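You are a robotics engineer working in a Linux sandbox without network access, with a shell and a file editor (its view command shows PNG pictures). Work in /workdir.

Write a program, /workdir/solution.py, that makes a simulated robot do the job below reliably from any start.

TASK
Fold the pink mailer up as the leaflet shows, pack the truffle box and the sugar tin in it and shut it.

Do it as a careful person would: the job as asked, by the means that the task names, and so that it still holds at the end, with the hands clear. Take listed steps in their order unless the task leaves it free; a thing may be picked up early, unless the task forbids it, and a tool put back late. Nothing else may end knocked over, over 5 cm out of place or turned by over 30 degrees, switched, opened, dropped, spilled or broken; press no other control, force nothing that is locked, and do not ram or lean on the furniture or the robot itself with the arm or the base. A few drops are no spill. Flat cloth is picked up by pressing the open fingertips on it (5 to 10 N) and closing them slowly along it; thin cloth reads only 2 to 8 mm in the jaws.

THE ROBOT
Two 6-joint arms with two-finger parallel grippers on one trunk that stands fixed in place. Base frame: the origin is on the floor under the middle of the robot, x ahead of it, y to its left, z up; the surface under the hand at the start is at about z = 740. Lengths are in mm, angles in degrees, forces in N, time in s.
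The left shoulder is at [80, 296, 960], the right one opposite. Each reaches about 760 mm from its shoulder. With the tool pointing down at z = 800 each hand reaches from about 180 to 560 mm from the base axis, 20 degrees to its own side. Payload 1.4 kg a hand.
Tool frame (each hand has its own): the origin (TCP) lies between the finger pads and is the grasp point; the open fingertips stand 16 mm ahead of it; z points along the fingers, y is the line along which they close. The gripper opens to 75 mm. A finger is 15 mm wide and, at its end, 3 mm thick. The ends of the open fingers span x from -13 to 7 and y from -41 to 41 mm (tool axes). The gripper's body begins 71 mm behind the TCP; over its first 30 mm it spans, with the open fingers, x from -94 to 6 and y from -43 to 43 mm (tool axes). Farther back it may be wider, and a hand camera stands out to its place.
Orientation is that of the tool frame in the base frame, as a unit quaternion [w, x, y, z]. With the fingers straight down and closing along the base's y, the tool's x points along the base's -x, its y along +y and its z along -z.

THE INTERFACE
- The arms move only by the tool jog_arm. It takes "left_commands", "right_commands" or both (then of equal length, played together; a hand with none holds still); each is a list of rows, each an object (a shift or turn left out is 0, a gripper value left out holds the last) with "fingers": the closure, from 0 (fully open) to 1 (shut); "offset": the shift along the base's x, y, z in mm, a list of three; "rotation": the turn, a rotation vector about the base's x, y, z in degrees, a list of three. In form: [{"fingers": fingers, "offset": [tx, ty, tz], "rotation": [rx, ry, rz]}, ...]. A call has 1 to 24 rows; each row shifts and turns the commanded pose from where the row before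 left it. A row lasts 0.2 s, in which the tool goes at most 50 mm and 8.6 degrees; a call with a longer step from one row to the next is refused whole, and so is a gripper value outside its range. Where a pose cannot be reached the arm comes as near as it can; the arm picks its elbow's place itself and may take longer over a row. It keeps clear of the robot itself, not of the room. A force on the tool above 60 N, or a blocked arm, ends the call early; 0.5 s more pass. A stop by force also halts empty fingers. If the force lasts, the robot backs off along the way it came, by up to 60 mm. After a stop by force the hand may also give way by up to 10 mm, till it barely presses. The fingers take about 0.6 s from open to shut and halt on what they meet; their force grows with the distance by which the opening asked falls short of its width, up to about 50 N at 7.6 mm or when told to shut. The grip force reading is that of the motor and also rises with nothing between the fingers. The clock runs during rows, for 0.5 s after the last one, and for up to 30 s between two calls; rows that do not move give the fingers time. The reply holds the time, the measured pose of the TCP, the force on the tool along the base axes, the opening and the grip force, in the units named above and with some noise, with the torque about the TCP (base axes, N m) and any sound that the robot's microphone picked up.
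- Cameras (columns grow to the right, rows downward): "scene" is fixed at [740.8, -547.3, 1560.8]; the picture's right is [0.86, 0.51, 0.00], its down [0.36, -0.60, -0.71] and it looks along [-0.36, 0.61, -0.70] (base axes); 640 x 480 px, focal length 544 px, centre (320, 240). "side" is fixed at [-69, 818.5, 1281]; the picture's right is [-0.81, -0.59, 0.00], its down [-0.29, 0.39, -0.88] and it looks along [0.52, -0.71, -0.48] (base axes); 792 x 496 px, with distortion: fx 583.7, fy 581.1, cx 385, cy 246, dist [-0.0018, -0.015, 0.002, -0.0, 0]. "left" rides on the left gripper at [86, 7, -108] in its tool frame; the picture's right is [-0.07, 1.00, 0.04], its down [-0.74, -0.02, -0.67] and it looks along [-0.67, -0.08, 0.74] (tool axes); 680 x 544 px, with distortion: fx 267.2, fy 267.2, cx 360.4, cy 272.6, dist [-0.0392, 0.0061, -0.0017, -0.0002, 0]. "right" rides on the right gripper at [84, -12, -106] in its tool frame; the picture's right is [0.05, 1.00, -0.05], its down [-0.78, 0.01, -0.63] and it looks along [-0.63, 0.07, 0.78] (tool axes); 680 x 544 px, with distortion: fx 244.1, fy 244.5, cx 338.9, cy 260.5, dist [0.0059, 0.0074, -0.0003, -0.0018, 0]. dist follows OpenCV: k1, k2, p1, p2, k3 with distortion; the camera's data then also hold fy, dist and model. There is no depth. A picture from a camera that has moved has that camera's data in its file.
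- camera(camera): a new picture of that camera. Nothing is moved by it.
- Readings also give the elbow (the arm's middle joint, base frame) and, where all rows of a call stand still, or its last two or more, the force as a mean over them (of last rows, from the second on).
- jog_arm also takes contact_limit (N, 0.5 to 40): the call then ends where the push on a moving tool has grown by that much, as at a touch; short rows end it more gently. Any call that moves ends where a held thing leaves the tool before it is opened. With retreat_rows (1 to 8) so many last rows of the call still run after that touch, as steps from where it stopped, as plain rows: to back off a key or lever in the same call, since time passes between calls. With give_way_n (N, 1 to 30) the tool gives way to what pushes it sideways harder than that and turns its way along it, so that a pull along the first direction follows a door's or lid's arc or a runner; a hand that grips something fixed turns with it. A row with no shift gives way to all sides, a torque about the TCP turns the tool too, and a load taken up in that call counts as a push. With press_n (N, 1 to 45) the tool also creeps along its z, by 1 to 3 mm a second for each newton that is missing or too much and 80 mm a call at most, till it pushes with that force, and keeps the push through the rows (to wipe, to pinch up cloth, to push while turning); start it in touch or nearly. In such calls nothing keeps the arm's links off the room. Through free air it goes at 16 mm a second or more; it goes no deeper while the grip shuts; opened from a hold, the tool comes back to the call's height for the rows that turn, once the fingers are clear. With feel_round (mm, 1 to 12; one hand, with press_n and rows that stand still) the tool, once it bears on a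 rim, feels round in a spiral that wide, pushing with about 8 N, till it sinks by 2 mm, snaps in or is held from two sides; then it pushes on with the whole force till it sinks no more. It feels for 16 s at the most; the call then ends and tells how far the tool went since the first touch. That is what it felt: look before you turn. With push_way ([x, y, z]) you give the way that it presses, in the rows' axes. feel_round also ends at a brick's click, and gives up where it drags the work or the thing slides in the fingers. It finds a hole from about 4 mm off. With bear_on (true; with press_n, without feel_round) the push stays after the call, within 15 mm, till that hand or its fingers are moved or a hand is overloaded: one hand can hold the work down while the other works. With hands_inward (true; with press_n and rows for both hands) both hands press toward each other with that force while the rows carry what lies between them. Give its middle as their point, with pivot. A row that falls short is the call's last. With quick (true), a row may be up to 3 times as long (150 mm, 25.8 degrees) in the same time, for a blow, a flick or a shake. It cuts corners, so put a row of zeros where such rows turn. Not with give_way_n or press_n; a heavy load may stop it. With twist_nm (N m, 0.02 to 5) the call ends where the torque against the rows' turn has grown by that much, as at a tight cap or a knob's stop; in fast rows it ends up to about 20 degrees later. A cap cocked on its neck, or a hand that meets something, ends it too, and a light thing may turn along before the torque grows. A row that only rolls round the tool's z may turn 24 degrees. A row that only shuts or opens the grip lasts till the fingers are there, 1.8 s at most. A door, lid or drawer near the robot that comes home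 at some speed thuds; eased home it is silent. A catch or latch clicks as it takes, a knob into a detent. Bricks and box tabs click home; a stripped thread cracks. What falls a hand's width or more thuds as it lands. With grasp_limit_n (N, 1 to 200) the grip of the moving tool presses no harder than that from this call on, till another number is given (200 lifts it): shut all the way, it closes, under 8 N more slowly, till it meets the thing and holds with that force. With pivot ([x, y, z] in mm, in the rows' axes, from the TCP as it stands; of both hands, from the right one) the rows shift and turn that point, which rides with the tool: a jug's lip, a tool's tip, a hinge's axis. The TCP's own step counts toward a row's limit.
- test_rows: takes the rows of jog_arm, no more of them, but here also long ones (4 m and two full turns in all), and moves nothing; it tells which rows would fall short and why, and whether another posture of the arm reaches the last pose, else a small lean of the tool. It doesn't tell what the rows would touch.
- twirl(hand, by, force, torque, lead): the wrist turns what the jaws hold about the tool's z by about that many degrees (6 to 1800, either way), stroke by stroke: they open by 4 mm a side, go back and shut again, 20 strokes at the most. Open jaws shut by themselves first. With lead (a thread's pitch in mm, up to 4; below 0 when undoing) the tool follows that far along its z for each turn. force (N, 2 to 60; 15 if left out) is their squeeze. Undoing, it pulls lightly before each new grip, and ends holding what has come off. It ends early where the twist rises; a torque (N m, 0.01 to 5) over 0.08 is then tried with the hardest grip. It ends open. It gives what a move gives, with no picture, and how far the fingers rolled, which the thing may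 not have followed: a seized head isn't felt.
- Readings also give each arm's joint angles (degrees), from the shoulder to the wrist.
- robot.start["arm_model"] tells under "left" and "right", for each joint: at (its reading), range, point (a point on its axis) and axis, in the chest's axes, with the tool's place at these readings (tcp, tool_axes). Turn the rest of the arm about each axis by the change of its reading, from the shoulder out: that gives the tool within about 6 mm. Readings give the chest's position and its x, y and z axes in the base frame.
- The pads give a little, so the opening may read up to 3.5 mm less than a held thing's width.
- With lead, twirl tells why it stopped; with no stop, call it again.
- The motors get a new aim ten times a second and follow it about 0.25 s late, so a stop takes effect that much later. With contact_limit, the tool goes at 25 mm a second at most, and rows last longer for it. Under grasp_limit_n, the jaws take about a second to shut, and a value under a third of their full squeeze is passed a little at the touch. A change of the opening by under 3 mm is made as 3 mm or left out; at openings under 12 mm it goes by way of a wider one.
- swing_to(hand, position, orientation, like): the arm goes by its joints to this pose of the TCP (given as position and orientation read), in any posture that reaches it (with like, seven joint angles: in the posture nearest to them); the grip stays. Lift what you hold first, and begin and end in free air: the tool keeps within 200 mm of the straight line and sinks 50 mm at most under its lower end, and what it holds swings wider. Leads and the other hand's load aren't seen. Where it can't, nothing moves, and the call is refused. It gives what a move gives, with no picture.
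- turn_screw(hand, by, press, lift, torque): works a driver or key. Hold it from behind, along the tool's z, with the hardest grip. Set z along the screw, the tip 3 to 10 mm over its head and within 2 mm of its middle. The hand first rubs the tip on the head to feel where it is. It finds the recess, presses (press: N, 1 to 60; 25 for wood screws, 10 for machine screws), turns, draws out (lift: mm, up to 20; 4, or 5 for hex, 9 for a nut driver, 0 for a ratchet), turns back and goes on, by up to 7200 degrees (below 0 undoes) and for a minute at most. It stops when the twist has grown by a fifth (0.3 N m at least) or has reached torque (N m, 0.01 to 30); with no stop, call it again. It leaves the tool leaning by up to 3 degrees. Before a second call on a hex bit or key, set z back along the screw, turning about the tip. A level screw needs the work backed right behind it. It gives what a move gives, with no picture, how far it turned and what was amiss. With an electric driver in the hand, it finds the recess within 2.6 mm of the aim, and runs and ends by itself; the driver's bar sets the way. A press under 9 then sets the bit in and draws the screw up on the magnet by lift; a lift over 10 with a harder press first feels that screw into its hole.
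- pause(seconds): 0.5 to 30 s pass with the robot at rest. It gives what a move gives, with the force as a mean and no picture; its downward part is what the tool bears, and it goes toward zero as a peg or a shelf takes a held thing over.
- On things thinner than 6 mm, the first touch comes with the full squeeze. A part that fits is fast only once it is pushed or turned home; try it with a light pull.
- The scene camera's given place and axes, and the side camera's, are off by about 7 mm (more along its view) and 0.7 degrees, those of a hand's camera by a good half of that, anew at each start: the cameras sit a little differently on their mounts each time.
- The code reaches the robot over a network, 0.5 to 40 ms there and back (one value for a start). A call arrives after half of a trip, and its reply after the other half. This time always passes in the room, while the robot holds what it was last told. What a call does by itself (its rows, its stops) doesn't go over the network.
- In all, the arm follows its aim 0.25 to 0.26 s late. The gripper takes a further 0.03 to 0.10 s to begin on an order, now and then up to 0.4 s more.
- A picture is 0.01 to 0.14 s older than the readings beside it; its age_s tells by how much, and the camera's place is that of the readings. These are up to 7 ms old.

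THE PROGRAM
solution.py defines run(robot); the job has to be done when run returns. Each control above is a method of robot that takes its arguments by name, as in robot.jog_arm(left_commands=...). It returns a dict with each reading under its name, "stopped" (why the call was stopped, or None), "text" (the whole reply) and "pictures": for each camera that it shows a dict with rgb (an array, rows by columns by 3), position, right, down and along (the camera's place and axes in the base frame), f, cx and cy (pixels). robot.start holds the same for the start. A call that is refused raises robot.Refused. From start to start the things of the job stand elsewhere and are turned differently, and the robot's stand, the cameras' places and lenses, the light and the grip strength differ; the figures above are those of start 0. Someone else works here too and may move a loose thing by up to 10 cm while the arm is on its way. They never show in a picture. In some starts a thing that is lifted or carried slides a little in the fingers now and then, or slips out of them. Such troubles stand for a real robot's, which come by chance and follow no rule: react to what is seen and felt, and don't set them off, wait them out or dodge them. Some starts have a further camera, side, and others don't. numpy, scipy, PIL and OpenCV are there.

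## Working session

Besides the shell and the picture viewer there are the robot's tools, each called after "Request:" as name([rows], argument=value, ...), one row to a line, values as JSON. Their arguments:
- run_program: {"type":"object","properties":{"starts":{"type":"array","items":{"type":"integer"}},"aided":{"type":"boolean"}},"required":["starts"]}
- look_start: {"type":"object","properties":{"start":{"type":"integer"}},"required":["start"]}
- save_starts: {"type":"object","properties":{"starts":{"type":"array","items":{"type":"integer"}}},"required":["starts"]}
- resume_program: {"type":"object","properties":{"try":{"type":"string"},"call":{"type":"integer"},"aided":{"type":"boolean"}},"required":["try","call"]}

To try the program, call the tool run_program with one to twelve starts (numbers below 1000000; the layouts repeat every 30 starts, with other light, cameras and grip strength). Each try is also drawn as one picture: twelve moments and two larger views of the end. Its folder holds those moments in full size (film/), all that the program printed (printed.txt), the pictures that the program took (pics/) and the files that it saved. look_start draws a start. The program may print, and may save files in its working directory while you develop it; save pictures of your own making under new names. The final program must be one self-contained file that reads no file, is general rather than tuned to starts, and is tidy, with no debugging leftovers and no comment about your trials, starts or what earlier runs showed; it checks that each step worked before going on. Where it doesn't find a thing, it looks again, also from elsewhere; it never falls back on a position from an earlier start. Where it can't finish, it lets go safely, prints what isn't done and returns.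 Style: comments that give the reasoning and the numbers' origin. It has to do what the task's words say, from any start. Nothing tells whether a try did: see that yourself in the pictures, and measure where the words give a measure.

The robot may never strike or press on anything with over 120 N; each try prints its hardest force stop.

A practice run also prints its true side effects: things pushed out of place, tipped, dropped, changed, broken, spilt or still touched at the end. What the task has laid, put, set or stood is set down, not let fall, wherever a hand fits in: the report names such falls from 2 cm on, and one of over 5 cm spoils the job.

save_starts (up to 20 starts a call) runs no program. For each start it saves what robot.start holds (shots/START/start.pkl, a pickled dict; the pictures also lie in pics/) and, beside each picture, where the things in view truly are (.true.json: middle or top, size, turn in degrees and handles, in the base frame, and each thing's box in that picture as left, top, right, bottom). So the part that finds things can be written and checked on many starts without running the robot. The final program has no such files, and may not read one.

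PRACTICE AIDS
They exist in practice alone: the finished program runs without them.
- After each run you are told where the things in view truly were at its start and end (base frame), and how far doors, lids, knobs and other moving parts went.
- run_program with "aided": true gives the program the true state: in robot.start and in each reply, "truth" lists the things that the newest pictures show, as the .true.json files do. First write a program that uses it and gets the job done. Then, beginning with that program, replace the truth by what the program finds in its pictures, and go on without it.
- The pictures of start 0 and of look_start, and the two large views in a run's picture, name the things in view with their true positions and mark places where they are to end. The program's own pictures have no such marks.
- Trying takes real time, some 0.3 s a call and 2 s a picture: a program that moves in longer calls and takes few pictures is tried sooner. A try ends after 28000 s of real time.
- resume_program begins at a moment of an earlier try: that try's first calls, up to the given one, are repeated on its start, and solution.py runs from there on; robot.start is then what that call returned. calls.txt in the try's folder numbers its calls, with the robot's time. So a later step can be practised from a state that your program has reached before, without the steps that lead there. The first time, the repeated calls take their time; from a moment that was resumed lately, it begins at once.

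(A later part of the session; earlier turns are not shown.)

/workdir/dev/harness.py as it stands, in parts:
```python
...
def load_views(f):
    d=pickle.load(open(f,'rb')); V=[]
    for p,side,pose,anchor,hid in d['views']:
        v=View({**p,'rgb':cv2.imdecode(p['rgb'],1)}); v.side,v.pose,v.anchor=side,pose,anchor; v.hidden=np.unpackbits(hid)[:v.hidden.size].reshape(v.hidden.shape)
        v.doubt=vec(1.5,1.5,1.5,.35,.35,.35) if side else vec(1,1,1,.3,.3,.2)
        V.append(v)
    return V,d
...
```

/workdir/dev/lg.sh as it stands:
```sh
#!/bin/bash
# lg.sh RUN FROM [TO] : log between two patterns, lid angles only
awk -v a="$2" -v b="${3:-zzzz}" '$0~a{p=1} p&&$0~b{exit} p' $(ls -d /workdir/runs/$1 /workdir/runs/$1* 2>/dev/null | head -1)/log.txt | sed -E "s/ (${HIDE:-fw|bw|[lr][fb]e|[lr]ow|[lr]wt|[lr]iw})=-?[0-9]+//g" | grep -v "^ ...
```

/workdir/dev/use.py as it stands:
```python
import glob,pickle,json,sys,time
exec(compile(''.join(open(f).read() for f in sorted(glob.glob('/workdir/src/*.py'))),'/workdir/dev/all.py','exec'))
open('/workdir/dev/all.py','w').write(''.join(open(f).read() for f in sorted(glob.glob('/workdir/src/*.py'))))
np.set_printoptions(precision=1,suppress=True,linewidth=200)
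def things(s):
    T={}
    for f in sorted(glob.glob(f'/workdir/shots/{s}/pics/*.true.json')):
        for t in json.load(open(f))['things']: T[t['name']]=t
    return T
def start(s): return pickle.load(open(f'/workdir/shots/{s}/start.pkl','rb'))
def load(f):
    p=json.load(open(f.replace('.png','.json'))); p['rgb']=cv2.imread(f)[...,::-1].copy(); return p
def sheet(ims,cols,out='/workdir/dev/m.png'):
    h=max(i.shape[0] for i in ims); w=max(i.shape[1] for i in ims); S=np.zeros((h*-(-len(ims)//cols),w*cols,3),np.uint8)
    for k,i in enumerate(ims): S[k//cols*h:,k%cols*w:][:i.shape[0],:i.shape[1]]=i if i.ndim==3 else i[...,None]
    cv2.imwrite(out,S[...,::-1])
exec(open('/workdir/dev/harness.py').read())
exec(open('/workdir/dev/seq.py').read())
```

```bash
cd /workdir; sed -n '140,$p' src/i_*.py
```

```text
            *(stage(angle, 0) for angle in steps(last - 8, rest, 8)), stage(rest, 36), stage(rest, 36), stage(rest, 36, 45)]


def raise_side(rig, arm):
    walls = list(side_angles(arm.side, 0, 0, 0))
    plans = (partial(raise_stroke, side=arm.side, last=88, steep=steep, lean=lean, slant=slant)
             for steep in (55, 68) for lean in (25, 15, 5) for slant in (10, 32))
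    start, astride, *aims = set_up(rig, arm, plans, walls)
    highest = max(k for k, aim in enumerate(aims) if aim.force.any())
    rig.move(arm, start, astride, speed=15)
    rig.move(arm, aims[0], rest=3)
    drive(rig, arm, aims[:highest + 1], 3, 3)
    rig.robot.pause(seconds=6)
    work(rig, arm, *aims[highest + 1:])
    finish_stroke(rig, arm, {walls[0]: 49, walls[2]: rig.mailer.bend(walls[2])})


def turn_stroke(mailer, name, last, slant):
    """Takes an upright ear by its faces from above and turns it round its crease.  A pure twist does not
    tip the wall that it hangs on.  The wrist slants away from the crease."""
    panel = PANEL[name]
    z, x = EY * cos(slant) - panel.away * sin(slant), -panel.away * cos(slant) - EY * sin(slant)

    def stage(angle, gap, off=0):
        state = mailer.folded({name: angle, panel.parent: min(mailer.angles[panel.parent], 92 if angle > 20 else 180)})
        axes = state.folded({name: max(angle, 0)}).frame(name)[:3, :3] @ np.c_[x, np.cross(z, x), z]
        return Aim(state.point(*panel.spot(40, -100) + HALF_CARD * EZ, on=name) - off * axes[:, 2], axes, gap), state

    # The wrist cannot turn much more than 150 degrees, so a flap that is bent backward is first pushed straight.
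    first, rest = mailer.angles[name], 0.6 * last
    return [stage(first, 56, 50), stage(first, 56), stage(max(first, 0), 56),
            *(stage(angle, 0) for angle in np.r_[steps(max(first, 0), last, 7.5), steps(last, rest, 7.5)]),
            stage(rest, 24), stage(rest, 24), stage(rest, 24, 50)]


def crease_front_ear(rig, arm):
    name = f"{arm.side} front ear"
    plans = (partial(turn_stroke, name=name, last=150, slant=slant) for slant in (15, 22, 8, 0, 30))
    start, astride, straight, *aims = set_up(rig, arm, plans, [name], partial(floor_holds, columns=(70, 130)), [name])
    deepest = int(np.argmax([norm(rotvec_of(aim.axes @ start.axes.T)) for aim in aims]))
    rig.move(arm, start, astride, straight, speed=15)
    rig.move(arm, aims[0], rest=3)
    work(rig, arm, *aims[:deepest + 1])
    rig.robot.pause(seconds=6)
    show(rig, arm); truth(rig, arm.side)
    work(rig, arm, *aims[deepest + 1:])
    finish_stroke(rig, arm, {"front wall": min(rig.mailer.angles["front wall"], 92), name: 88})


def ear_grip(mailer, side, slant, angle, gap, off=0):
    """A stage with the jaws on a back ear, while the back wall stands at this angle.  For the first half
    of the way the ear swivels in the grip; then the hand turns with it, away from the lid."""
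    ear = f"{side} back ear"
    state = mailer.folded({"back wall": angle, ear: np.interp(angle, (10, 45), (mailer.angles[ear], 90))})
    axes = mailer.axes @ tool_axes(-90, (0, -max(slant * (1 - angle / 96), angle - 48)))
    point = state.point(*PANEL[ear].spot(41, 102) + HALF_CARD * EZ, on=ear)
    return Aim(point - off * axes[:, 2], axes, gap, PAD), state


def tip_stroke(mailer, side, slant):
    """Tips the whole blank up by a back ear, round the front wall's crease.  Its weight adds 100 N mm."""
    crease = mailer.point(0, -WALL_Y, 0)

    def stage(angle, gap, off=0, pull=0):
        tipped = Mailer(motion(np.r_[0, 0, 0, mailer.way(angle, 0, 0)], crease) @ mailer.pose, mailer.angles | {"front wall": angle})
        aim, state = ear_grip(tipped, side, slant, 0, gap, off)
        lever = np.cross(mailer.way(1, 0, 0), aim.point - crease)
        return aim.but(force=pull * lever / (lever @ lever) * (crease_torque(mailer, "front wall", angle) + 100)), state

    return [stage(0, 36, 45), stage(0, 36), *(stage(angle, 0, pull=1) for angle in steps(0, 40, 4)),
            *(stage(angle, 0) for angle in (30, 20, 10, 0)), stage(0, 30), stage(0, 30), stage(0, 30, 45)]


def lift_front_wall(rig, arm):
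    """This crease is too long and stiff for a fingertip's friction.  So the wall is held down, and the rest lifted."""
    plans = (partial(tip_stroke, side=arm.side, slant=slant) for slant in (0, 8, 16, 24))
    start, astride, *aims = set_up(rig, arm, plans, [f"{arm.side} back ear"],
                                   partial(floor_holds, rows=(-92,), columns=(20, 45, 0, 60), gaps=(20,)))
    rig.move(arm, start, astride, speed=15)
    rig.move(arm, astride.but(gap=0), rest=3)
    drive(rig, arm, aims[:-7], 2, 2)
    rig.robot.pause(seconds=3)
    show(rig, arm); truth(rig, "scene")
    work(rig, arm, *aims[-7:-5])
    let_go(rig, rig.other(arm))
    rig.move(arm, *aims[-5:], speed=15)
    rig.mailer = rig.mailer.folded({"front wall": 18})
    look(rig, *rig.arms, creases=["front wall"])


def pull_stroke(mailer, side, slant):
    """Pulls the back wall half way up by an ear.  The lid's weight and the swivelling add 250 N mm."""
    first, stages = max(mailer.angles["back wall"], 0), []
    for angle in steps(first, max(48, first + 4), 4):
        aim, state = ear_grip(mailer, side, slant, angle, 0)
        lever = np.cross(mailer.way(1, 0, 0), aim.point - mailer.point(0, WALL_Y, 0))
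        stages.append((aim.but(force=lever / (lever @ lever) * (crease_torque(mailer, "back wall", angle) + 250)), state))
    return [ear_grip(mailer, side, slant, first, 36, 45), ear_grip(mailer, side, slant, first, 36), *stages]


def raise_back_wall(rig, arm):
    """Leaves the hand pushing a back ear down on the base.  That holds the back wall upright, and the tray too."""
    ear, half_way = f"{arm.side} back ear", max(48, rig.mailer.angles["back wall"] + 4)
    plans = (partial(pull_stroke, side=arm.side, slant=slant) for slant in (0, 8, 16, 24))
    start, astride, *aims = set_up(rig, arm, plans, [ear])
    rig.move(arm, start, astride, speed=15)
    rig.move(arm, astride.but(gap=0), rest=5, grasp_limit_n=16)
    drive(rig, arm, aims, 2, 4)
    work(rig, arm, aims[-1].but(force=-5 * EZ), grasp_limit_n=200)
    show(rig, arm); truth(rig, "scene")
    rig.mailer = rig.mailer.folded({"back wall": half_way, ear: 90})
    let_go(rig, rig.other(arm))
    rig.park(rig.other(arm))
    show(rig, arm); truth(rig, "scene")
    # With the lid off the table there may be room for the tray at a better place.
    if not is_at(rig, goal := work_place(rig), 1.5):
        slide(rig, {arm: arm.aim}, moves_to(rig, goal))
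    show(rig, arm); truth(rig, "scene")
    rig.move(arm, *(tilted(rig, arm.aim, angle, 12) for angle in steps(0, 92 - half_way, 6)))
    show(rig, arm); truth(rig, "scene")
    # With the ear on the base the wall leans in by 2 degrees, and the wings would be in the side walls' way.
    rig.move(arm, Aim(arm.point, arm.pose[:3, :3], 0, PAD, -6 * EZ))
    rig.mailer = rig.mailer.folded({"back wall": 92})
    hold_back_wall(rig, arm)
    show(rig, arm); truth(rig, "scene")


def tilted(rig, aim, angle, press):
    """An aim that is turned round the back wall's crease and presses down."""
    turn = motion(np.r_[0, 0, 0, rig.mailer.way(angle, 0, 0)], rig.mailer.point(0, WALL_Y, 0))
    return aim.carried(turn).but(force=-press * EZ)


def hold_back_wall(rig, arm):
    hold = tilted(rig, arm.aim, 88 - rig.mailer.angles["back wall"], 7)
    rig.move(arm, hold, speed=4)
    rig.mailer = rig.mailer.folded({"back wall": 88})
    arm.way_out = [hold.slack(), *[hold.slack().but(gap=30)] * 2, hold.slack(-50 * hold.axes[:, 2]).but(gap=30)]


def plumb_stroke(mailer, side, lean):
    """Takes the front wall between the jaws for a moment, which leaves it at 88 degrees.  The side's top
    only fits if it stands between 86 (else the ear is too high) and 90."""
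    sign, state = SIDES[side], mailer.folded({"front wall": 88})
    axes = mailer.axes @ tool_axes(90 - 90 * sign, (lean * sign, -2))
    grip = Aim(state.point(55 * sign, -114, 0, on="front wall"), axes, 0, PAD)
    return [(grip.but(-40 * axes[:, 2], gap=36), mailer), (grip.but(gap=36), mailer), (grip, state)]


def plumb_walls(rig, arm):
    plans = (partial(plumb_stroke, side=arm.side, lean=lean) for lean in (10, 16, 22, 30))
    start, astride, grip = set_up(rig, arm, plans, ["front wall"], creases=["back wall"])
    debug("back wall", rig.mailer.angles["back wall"]); truth(rig, "scene")
    for _ in range(3):
        if abs(rig.mailer.angles["back wall"] - 87.5) < 2:
            break
        hold_back_wall(rig, rig.other(arm))
        look(rig, arm, creases=["back wall"])
        debug("back wall", rig.mailer.angles["back wall"]); truth(rig, "scene")
    rig.move(arm, start, astride, grip, speed=15, rest=2)
    rig.move(arm, astride, astride, start)
    rig.mailer = rig.mailer.folded({"front wall": min(rig.mailer.angles["front wall"], 88)})


def roll_stroke(mailer, side, across, slant):
    """One finger pushes a side up till it leans on the front and back walls, and wipes it over the ears.
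    With the other finger behind the outer wall the hand then rolls the inner wall down."""
    walls = list(side_angles(side, 0, 0, 0))
    sign, first, panel = SIDES[side], vec(*(mailer.angles[wall] for wall in walls)), PANEL[walls[2]]

    def stage(angles, off=(0, 0)):
        state, fold = mailer.folded(side_angles(side, *angles)), angles[1] + angles[2]
        # Far from the creases the push would fold them before the outer wall is up.
        radius, lean = np.interp(fold, (50, 130, 160), (22, 38, 52)), np.interp(sum(angles), (80, 190, 255), (35, 28, 0))
        late = np.clip((fold - 70) / 70, 0, 1)
        point = state.point(*panel.spot(radius + off[0], across + (6 - across) * late) - off[1] * EZ, on=panel.name)
        behind = OUTER_X + HALF_CARD + np.interp(fold, (80, 100, 130), (25, 0, 2))
        gap = min(OPEN, (behind - sign * place(inverse(mailer.pose), point)[0]) / cos(lean)) if fold > 75 else OPEN
        push = np.interp(angles[1] - first[1], (0, 12), (0, 125)) / (radius + 5) * np.interp(fold, (110, 140), (1, 0))
        force = state.way(*push * (EZ + 0.4 * panel.away), on=panel.name) - 2 * late * EZ
        axes = mailer.axes @ rot_y(sign * lean) @ tool_axes(-90, (0, -slant - (40 - slant) * late))
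        return Aim(point, axes, gap, (6, sign * gap / 2, 16), force), state

    corners = [*np.maximum.accumulate([first, (90, first[1] + 6, first[2] + 12), (90, 16, 66), (90, 16, 130)]), (90, 55, 125)]
    return [stage(first, (70, 18)), stage(first, (0, 18)), stage(first),
            *(stage(angles) for leg in zip(corners, corners[1:]) for angles in steps(*leg, 8)[1:])]


def roll_side(rig, arm):
    plans = (partial(roll_stroke, side=arm.side, across=across, slant=slant) for across in (20, 14) for slant in (42, 45))
    aims = set_up(rig, arm, plans, side_panels(arm.side), wall_holds, [f"{arm.side} outer wall"])
    work(rig, arm, *aims, aims[-1].but(gap=0, at=aims[-1].at * vec(1, 0, 1) + arm.sign * ROLLED_WALL / 2 * EY), speed=16, rest=2)
    show(rig, arm); truth(rig, arm.side)
    rig.mailer = rig.mailer.folded(side_angles(arm.side, 90, 90, 90))


def palm_press(rig, arm, force, cant):
    """The palm presses on the rolled wall.  Shut jaws would take the load off it, so they are ajar and canted:
    a push that acts farther in makes the inner fingertip, 60 mm lower, hold the inner wall with the force
    `cant`.  Some forward push keeps the commanded hand away from the robot's body."""
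    grip = wall_grip(rig.mailer, arm.side, 14, lean=-4)
    point = rig.mailer.point((87 - 60 * cant / force) * arm.sign, -38, WALL_HEIGHT)
    options = (Aim(point, grip.axes, grip.gap, place(inverse(grip.pose), point),
                   force * rig.mailer.way(-0.3 * share * arm.sign, share, -1)) for share in steps(0.1, 0.3, 0.02))
    return choose(options, lambda aim: [arm.shape_at(aim)[2]], enough=2)


def latch_side(rig, arm):
    """The roll leaves the wall's top steep and the tabs short of their slots.  It takes some 40 N on the top
    to make both click home."""
    if arm.gap > 14:  # The top has folded first, and the tabs stand on the base.  It must be free to rise.
        rig.move(arm, arm.aim.but(gap=34), wall_grip(rig.mailer, arm.side, 34, 7), speed=8)
        rig.move(arm, wall_grip(rig.mailer, arm.side, 0, 7), rest=4)
        show(rig, arm); truth(rig, arm.side)
    if not 5 < arm.gap < 15:
        raise Trouble(f"the {arm.side} wall has not rolled in")
    heard, astride = rig.clicks, wall_grip(rig.mailer, arm.side, 14)
    rig.move(arm, astride.but(6 * EZ), astride.but(force=-8 * EZ), speed=5, rest=1)
    for force, cant in ((44, 13), (48, 17), (48, 10), (50, 22), (50, 14)):
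        rig.move(arm, wall_grip(rig.mailer, arm.side, 0).but(force=-8 * EZ), rest=2)
        truth(rig, arm.side)
        rig.move(arm, palm_press(rig, arm, 10, 10), rest=2)
        rig.move(arm, palm_press(rig, arm, force, cant), speed=15, rest=6)
        show(rig, arm); truth(rig, arm.side)
        if rig.clicks < heard + 2:
            rig.move(arm, *(palm_press(rig, arm, force, less) for less in np.linspace(cant, 0, 23)))
            show(rig, arm); truth(rig, arm.side)
        rig.move(arm, astride.but(force=-8 * EZ))
        if rig.clicks >= heard + 2:
            break
    free = wall_grip(rig.mailer, arm.side, 0).but(gap=44)
    rig.move(arm, astride, free, free.but(10 * EZ), free.but(70 * EZ - 30 * free.axes[:, 2]))
    if rig.clicks < heard + 2:
        raise Trouble(f"the tabs of the {arm.side} wall did not click")
    rig.latched.append(arm.side)


def astride_stroke(mailer, side):
    grip = wall_grip(mailer, side, 44, 8)
    return [(grip.but(70 * EZ - 30 * grip.axes[:, 2]), mailer), (grip, mailer)]


def close_side(rig, arm):
    """Until one side is closed, the other hand has to keep the back wall up."""
    holder = rig.other(arm)
    if rig.mailer.bend(f"{arm.side} inner wall") > 155:
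        holds = wall_holds if rig.latched else floor_holds
        rig.move(arm, *set_up(rig, arm, [partial(astride_stroke, side=arm.side)], side_panels(arm.side), holds))
    else:
        if not rig.latched:
            raise_back_wall(rig, holder)
            plumb_walls(rig, arm)
        roll_side(rig, arm)
    latch_side(rig, arm)
    if holder.side in rig.latched:  # Now that the walls are square, the first side's top can be pressed level.
        rig.move(holder, palm_press(rig, holder, 12, 4), palm_press(rig, holder, 30, 4), speed=15, rest=4)
    rig.mailer = rig.mailer.folded(dict.fromkeys(["front wall", "back wall", *side_panels(arm.side)], 90))
    finish_stroke(rig, arm, {"lid": 0})
```

```bash
cd /workdir/dev; HIDE='low|lwt|liw|[lr]lw|tf' ./lg.sh 113_start15 "raise the right" | head -48; echo; HIDE='low|lwt|liw|[lr]lw|tf|l[fb]e' ./lg.sh 113_start8 "close the right" | head -75
```

```text
== raise the right outer wall 0
#297 look rl 0.88 [439.3 31.3] -90.8
 #298 near l [-45.7 11.9 11. ] err [-0.7 -0.1 0.5] push [-0. -0.1 -0.2] w 40.0
 #299 hold l [-44.2 14.9 3.8] err [0.2 2.8 2.3] push [0.2 -0.1 -16.5] w 40.0
#311 look rl 0.92 [439.6 30.9] -91.0 row=47(-1) riw=37(+2)
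 #312 TRUE [448, 27, 744] -91 fw=92 lfe=88 lbe=90 rfe=88 rbe=100 row=48 rwt=4 riw=32
route [(array([442., 0.]), -90)]
#315 look l 0.77 [440.7 31.8] -91.1
#320 look l 0.92 [440.5 -4.1] -90.0 fw=88(-0)
== close the right side 0
#325 look lr 0.88 [440.1 -5.9] -89.9
 #326 near r [21.1 12.6 10.3] err [1.1 0.6 -0.2] push [0.1 -0.1 0.1] w 70.2
 #327 hold r [16.2 14.7 3.6] err [-2.8 3.3 2.1] push [-0. 0.2 -25.8] w 69.8
 #333 l [-96.7 66.7 50. ] err [-6.7 9.4 -9.4] push [0.3 -6.5 0.6] w 2.9
 #334 TRUE [438, -7, 743] -84 fw=88 bw=13 lfe=88 lbe=91 rfe=88 rbe=100 row=47 rwt=4
 #336 l [-97.2 29. 50.4] err [-7.2 -28.3 -9. ] push [0.2 -1.3 -1.3] w 2.5
 #337 TRUE [383, 1, 744] -89 4 fw=88 bw=1 l=-1 lfe=88 lbe=92 rbe=95
 #337 l [-97.2 29. 50.4] err [-7.2 -28.3 -9. ] push [0.2 -1.3 -1.3] w 2.5
 #338 TRUE [383, 1, 744] -89 4 fw=88 bw=1 l=-1 lfe=88 lbe=92 rbe=95
 #339 l [-94.7 19.1 49.8] err [-4.7 2.6 8.2] push [2.1 4.2 -17.1] w 2.9
 #340 TRUE [380, 2, 744] -90 fw=90 bw=21 lfe=88 lbe=92 rfe=88 rbe=95
 #342 l [-98.5 17. 47. ] err [-3.8 -5.7 -5.5] push [0.1 0.5 -6.4] w 2.5
 #343 TRUE [373, 3, 746] -90 2 fw=92 bw=18 lfe=88 lbe=93 rfe=88 rbe=95
TROUBLE the mailer is not as it was expected act close_side plumb_walls set_up look look
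#347 look r 0.00 [440.1 -5.9] -89.9 bw=88(+66)
 #348 TRUE [385, -2, 750] -85 6 fw=92 bw=21 lfe=88 lbe=92 rfe=88 row=48 rwt=13 riw=103
#361 look lr 0.73 [385.2 -2.6] -87.2 fw=99(+7) bw=1(-6) row=49(+1) riw=92(+32)
route [(array([442., 0.]), -90)]
#364 look r 0.63 [379.7 -3.7] -86.8
#370 look r 0.68 [441.7 -4.1] -89.5 fw=86(+4)
== close the right side 1
#374 look lr 0.63 [442.2 1.1] -90.2
 #375 near r [19.9 1.7 12.6] err [-0.1 1.7 2.1] push [-0.1 -0.2 -0.4] w 70.2
 #376 hold r [23.3 -7.6 -6.5] err [3.2 -5.9 -8. ] push [0.4 -0.6 -23.5] w 70.2
 #382 l [-96.5 63.7 59.8] err [-6.5 6.4 0.4] push [0.8 -5.7 -2.4] w 2.9
 #383 TRUE [437, -1, 743] -85 fw=82 bw=28 lbe=89 rfe=88 rbe=95 row=47 rwt=3
 #385 l [-96.9 34.9 61.1] err [-6.9 -22.4 1.7] push [0.7 -1.8 -4.6] w 2.5
 #386 TRUE [393, 7, 745] -89 4 fw=82 bw=17 lfe=88 lbe=91 rbe=93
 #386 l [-96.9 34.9 61.1] err [-6.9 -22.4 1.7] push [0.7 -1.8 -4.6] w 2.5
 #387 TRUE [393, 7, 745] -89 4 fw=82 bw=17 lfe=88 lbe=91 rbe=93
 #388 l [-93.2 24.9 61.6] err [-3.2 8.3 20. ] push [2.5 6.2 -18.1] w 2.5
 #389 TRUE [388, 7, 744] -90 4 fw=81 bw=26 lfe=88 lbe=91 rbe=93
 #391 l [-99.3 20.4 54.6] err [-6.1 -8.9 -9.2] push [0.2 0.4 -6. ] w 2.5
 #392 TRUE [375, 10, 743] -90 fw=82 bw=23 lfe=87 lbe=92 rbe=93
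TROUBLE the mailer is not as it was expected act close_side plumb_walls set_up look look
#396 look r 0.00 [442.2 1.1] -90.2 bw=88(+65)
 #397 TRUE [375, 11, 743] -90 bw=23 lfe=87 lbe=92 rfe=88 rbe=93 row=45 rwt=3 riw=57
#410 look lr 0.74 [372.5 13.9] -90.7 fw=88(+5) bw=-0(-6) row=41(-4) riw=86(+26)

== close the right side 0
#329 look lr 0.82 [427.7 -0.1] -89.6
 #330 near r [19.7 11.5 10.1] err [-0.3 -0.5 -0.4] push [0.1 -0.1 0.3] w 70.0
 #331 hold r [21.3 15.4 2.2] err [1. 2.9 0.7] push [-0. -0.5 -24.9] w 70.0
 #337 l [-92.8 32.6 57.3] err [-2.8 -24.7 -2.1] push [-0.4 3. -5.6] w 2.2
 #338 TRUE [429, -12, 751] -91 fw=92 bw=63 rfe=88 rbe=92 row=49 rwt=24
 #340 l [-91. 45.8 56.5] err [-1. -11.5 -2.8] push [-0.3 1.2 -4.3] w 2.2
 #341 TRUE [445, -13, 752] -92 fw=92 bw=66 l=-1 rfe=88 rbe=92
 #341 l [-91. 45.8 56.5] err [-1. -11.5 -2.8] push [-0.3 1.2 -4.3] w 2.2
 #342 TRUE [445, -13, 752] -92 fw=92 bw=66 l=-1 rfe=88 rbe=92
 #343 l [-91. 16.1 42.2] err [-1. -0.4 0.7] push [0.4 1. -11.9] w 2.2
 #344 TRUE [430, -8, 751] -91 fw=92 bw=85 l=-1 rfe=88 rbe=92
 #346 l [-91.5 18.8 44.8] err [-0.5 -0.4 -0.3] push [0.1 0.1 -7.3] w 2.0
 #347 TRUE [430, -8, 751] -91 fw=92 bw=81 l=-1 rfe=88 rbe=92
#351 look r 0.72 [428.2 4.5] -89.8 bw=81(-0)
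back wall 80.74160725155681
 #352 TRUE [430, -8, 751] -91 fw=92 bw=81 rfe=88 row=48 rwt=24 riw=11
#355 look r 0.65 [427.1 4.5] -90.6 bw=84(-0)
back wall 84.08272678758786
 #356 TRUE [430, -9, 752] -92 1 fw=92 bw=84 rfe=88 row=48 rwt=24 riw=11
#359 look r 0.72 [426. 4.3] -91.1 bw=83(-0)
back wall 83.19124951051542
 #360 TRUE [428, -9, 752] -92 fw=92 bw=83 rfe=88 row=48 rwt=24 riw=11
#363 look r 0.68 [424.9 4.8] -90.7 bw=82(+1)
back wall 81.95637956027713
 #364 TRUE [429, -9, 754] -92 2 fw=92 bw=81 rfe=88 row=48 rwt=24 riw=11
#370 look r 0.75 [425. 4.3] -90.8 row=47(+0)
 #372 r [83.7 14.6 27.8] err [-2.4 8.6 8.9] push [-1. 1.3 -5.7] w 8.4
 #373 TRUE [424, -8, 751] -93 rfe=90 rbe=90 row=90 rwt=63 riw=117
 #376 TRUE [424, -7, 751] -92 bw=82 rfe=90 rbe=90 row=90 rwt=62 riw=118
 #378 r [69.5 -36.7 65.2] err [0.3 1.3 -3.3] push [-1.8 3.9 -43.7] w 15.2
 #379 TRUE [424, -8, 751] -92 bw=82 rfe=90 rbe=90 row=90 rwt=65 riw=115
 #380 r [87. -37.4 65.4] err [0. 0.6 -3.1] push [-1.6 3.4 -43.7] w 15.2
 #381 TRUE [424, -8, 751] -92 bw=82 rfe=90 rbe=90 row=90 rwt=66 riw=113
 #384 TRUE [425, -8, 751] -92 bw=82 rfe=90 rbe=90 row=90 rwt=64 riw=116
 #386 r [66.1 -36.2 65.3] err [0.4 1.8 -3.2] push [-2. 4.1 -47.6] w 15.2
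 #387 TRUE [424, -9, 751] -92 bw=82 rfe=90 rbe=90 row=90 rwt=67 riw=113
 #388 r [87.4 -36.4 65.6] err [0.4 1.6 -2.9] push [-1.9 3.9 -48.3] w 15.2
 #389 TRUE [424, -9, 751] -92 bw=82 rfe=90 rbe=90 row=90 rwt=67 riw=112
 #392 TRUE [425, -8, 751] -92 bw=82 rfe=90 rbe=90 row=90 rwt=65 riw=115
 #394 r [74.3 -36.3 65.8] err [-0.2 1.7 -2.7] push [-1.8 4.3 -47.8] w 14.4
 #395 TRUE [424, -8, 751] -92 bw=82 rfe=90 rbe=90 row=90 rwt=68 riw=112
 #396 r [87. -36.3 66. ] err [0. 1.7 -2.5] push [-1.8 3.9 -47.9] w 14.4
 #397 TRUE [424, -8, 751] -92 bw=82 rfe=90 rbe=90 row=90 rwt=68 riw=112
 #400 TRUE [424, -7, 751] -92 bw=82 rfe=90 rbe=90 row=90 rwt=64 riw=115
 #402 r [60.5 -35.4 65.4] err [-0.1 2.6 -3.1] push [-2. 4.1 -49.1] w 15.6
 #403 TRUE [424, -9, 751] -92 bw=82 rfe=90 rbe=90 row=90 rwt=68 riw=112
 #404 r [87.4 -36.4 65.6] err [0.4 1.6 -2.9] push [-2. 4. -50.1] w 15.2
 #405 TRUE [424, -9, 751] -92 bw=82 rfe=90 rbe=90 row=90 rwt=69 riw=110
 #408 TRUE [424, -8, 751] -92 bw=82 rfe=90 rbe=90 row=90 rwt=65 riw=115
 #410 r [71.5 -36.1 65.7] err [1.3 1.9 -2.8] push [-2.1 4.3 -49.8] w 15.6
 #411 TRUE [424, -9, 751] -92 bw=82 rfe=90 rbe=90 row=90 rwt=69 riw=111
 #412 r [88.6 -36.1 65.6] err [1.6 1.9 -2.9] push [-2. 3.8 -49.6] w 15.2
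 #413 TRUE [424, -9, 751] -92 bw=82 rfe=90 rbe=90 row=90 rwt=69 riw=111
TROUBLE the tabs of the right wall did not click go run do_job act close_side latch_side
 #416 TRUE [424, -10, 752] -92 bw=82 rfe=88 rbe=87 row=52 rwt=39 riw=69
#430 look lr 0.86 [407.3 1.5] -91.0 fw=91(-0) bw=35(-0) row=51(-1) riw=98(-9)
== close the right side 1
#434 look lr 0.60 [407.6 1.7] -90.7
 #435 near r [0.2 12.4 8.9] err [0.2 0.4 -1.6] push [-0.1 -0.1 0.5] w 69.6
 #436 hold r [-0.7 14. 4.3] err [-0.5 2.4 2.8] push [-0.5 0.5 -21.7] w 69.6
 #442 l [-92.4 43.7 54.7] err [-2.4 -13.6 -4.7] push [-0.3 1.4 -3.9] w 2.8
 #443 TRUE [410, -9, 751] -92 fw=91 bw=59 rfe=88 rbe=87 row=51 riw=68
 #445 l [-91.9 44.1 55. ] err [-1.9 -13.2 -4.4] push [-0.3 1.4 -4. ] w 2.8
 #446 TRUE [411, -9, 751] -93 fw=91 bw=59 rfe=88 rbe=87 riw=68
 #447 l [-92.1 55.2 54.9] err [-2.1 -2.1 -4.5] push [0. 0.9 -3.4] w 2.8
 #448 TRUE [431, -10, 751] -93 fw=91 bw=58 rfe=88 rbe=87 riw=68
 #449 l [-94.2 4.2 28.8] err [-4.2 -12.3 -12.8] push [-1. -0.5 -8.4] w 2.8
 #450 TRUE [408, -6, 751] -90 fw=92 bw=92 l=-1 rfe=88 rbe=88 riw=68
 #452 l [-95.8 2.5 28.7] err [-1.6 -3.9 -3.8] push [-0.2 -0. -5.7] w 2.8
 #453 TRUE [407, -7, 751] -89 fw=92 bw=90 l=-1 rfe=88 rbe=88 riw=68
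#457 look r 0.65 [405.6 3.6] -88.0 bw=89(-1)
back wall 89.37903615354767
 #458 TRUE [407, -7, 751] -89 fw=92 bw=90 rfe=88 row=50 rwt=38 riw=68
#463 look r 0.72 [404.9 4.1] -87.8 row=50(-1)
```

```bash
cd /workdir/dev; cat > t.py <<'E'
from use import *
ims=[]
def crop(f,c=(330,215),s=130,k=2.5):
    im=cv2.imread('/workdir/runs/'+f)[...,::-1]; return cv2.resize(im[max(c[1]-s,0):c[1]+s,c[0]-s:c[0]+s],None,fx=k,fy=k,interpolation=cv2.INTER_CUBIC)
for f in ('113_start15/p312_scene.jpg','113_start15/p334_scene.jpg','113_start8/p360_scene.jpg'): ims.append(crop(f,(300,230)))
V,d=load_views('/workdir/runs/113_start8/look359.pkl'); ims.append(V[0].pic['rgb'])
sheet(ims,2)
E
python t.py; for r in ../runs/11[123]_start*/; do echo $r; awk '/== close the right side 0/{p=1} /back wall/{if(p)exit} p&&/ l \[/{l=$0} p&&/TRUE/{match($0,/bw=[0-9]+/); if(n++!=2) printf "%s %s | ", substr(l,index(l,"err")+4,index(l,"push")-index(l,"err")-5), substr($0,RSTART,RLENGTH)}' $r/log.txt; grep "^back wall" $r/log.txt | awk '{printf "%.0f ",$3}'; echo; done
```

```text
../runs/111_start0/

../runs/111_start6/
[-3.7 6.5 -2.2] bw=31 | [-4.2 -19.8 0.5] bw=22 | [-0.5 5.2 11.7] bw=73 | [-1.7 -1.2 -2.2] bw=69 | 69 89 
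../runs/111_start8/
[-2.4 -19.6 -2.3] bw=61 | [-2.5 -18.4 -2.4] bw=61 | [0.1 -5.3 -5. ] bw=92 | [-1.9 0.2 -1.2] bw=88 | 88 
../runs/111_start9/
[-4.7 -8.8 -1.6] bw=46 | [-2.9 -8.5 -1. ] bw=46 | [0.4 -8.6 -6.1] bw=92 | [-3.2 -1.1 -1.8] bw=89 | 89 
../runs/112_start0/
[-1.6 0.8 -3.3] bw=35 | [-4.9 -24. -1.3] bw=28 | [0.1 4.2 3.9] bw=79 | [-2.1 0.2 -0.8] bw=75 | 75 87 
../runs/112_start10/
[0.8 -5.6 -8.1] bw=37 | [0.7 -5.2 -7.7] bw=36 | [2.1 -1.7 -4.7] bw=78 | [-2.1 -0.8 -1.8] bw=74 | 74 87 
../runs/112_start11/
[0.1 -6.7 3.3] bw=50 | [-0.1 -5.9 3.3] bw=49 | [1.6 1.8 3. ] bw=88 | [-0.4 -0.5 -1.7] bw=85 | 85 88 
../runs/112_start12/

../runs/112_start2/
[-3.4 -6.2 -1.5] bw=46 | [-3.4 -6.1 -1.5] bw=45 | [0.1 0.5 -1.2] bw=88 | [-0.3 -0.3 -1.7] bw=84 | 84 87 
../runs/112_start8/
[-3.3 -20.8 -2. ] bw=62 | [-2.8 -19.6 -1.9] bw=62 | [-4. -5.4 -4.4] bw=92 | [-2.1 -0.2 -0.7] bw=89 | 88 
../runs/113_start12/
[-2.6 -5.3 1.6] bw=43 | [-2.1 -5.8 1.4] bw=43 | [1.9 3.4 3.4] bw=87 | [-2.7 -2.7 -2.4] bw=83 | 83 87 
../runs/113_start14/
[-1.9 -13. 0.1] bw=55 | [-1.5 -8.6 -0.5] bw=51 | [-1.7 -7.4 -12.8] bw=92 | [-2.1 -2.4 -5. ] bw=92 | 92 89 
../runs/113_start15/
[-6.7 9.4 -9.4] bw=13 | [-7.2 -28.3 -9. ] bw=1 | [-4.7 2.6 8.2] bw=21 | [-3.8 -5.7 -5.5] bw=18 | [-3.8 -5.7 -5.5] bw=21 | [-6.5 6.4 0.4] bw=28 | [-6.9 -22.4 1.7] bw=17 | [-6.9 -22.4 1.7] bw=17 | [-3.2 8.3 20. ] bw=26 | [-6.1 -8.9 -9.2] bw=23 | [-6.1 -8.9 -9.2] bw=23 | [-2.6 -2.9 -2. ] bw=44 | [-4.4 -8.6 -1.2] bw=42 | [-4.4 -8.6 -1.2] bw=42 | [-2.9 -5.9 2.8] bw=87 | [-2.1 -2.2 -1.1] bw=83 | 82 87 
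../runs/113_start8/
[-2.8 -24.7 -2.1] bw=63 | [-1. -11.5 -2.8] bw=66 | [-1. -0.4 0.7] bw=85 | [-0.5 -0.4 -0.3] bw=81 | 81 84 83 82 89 
```

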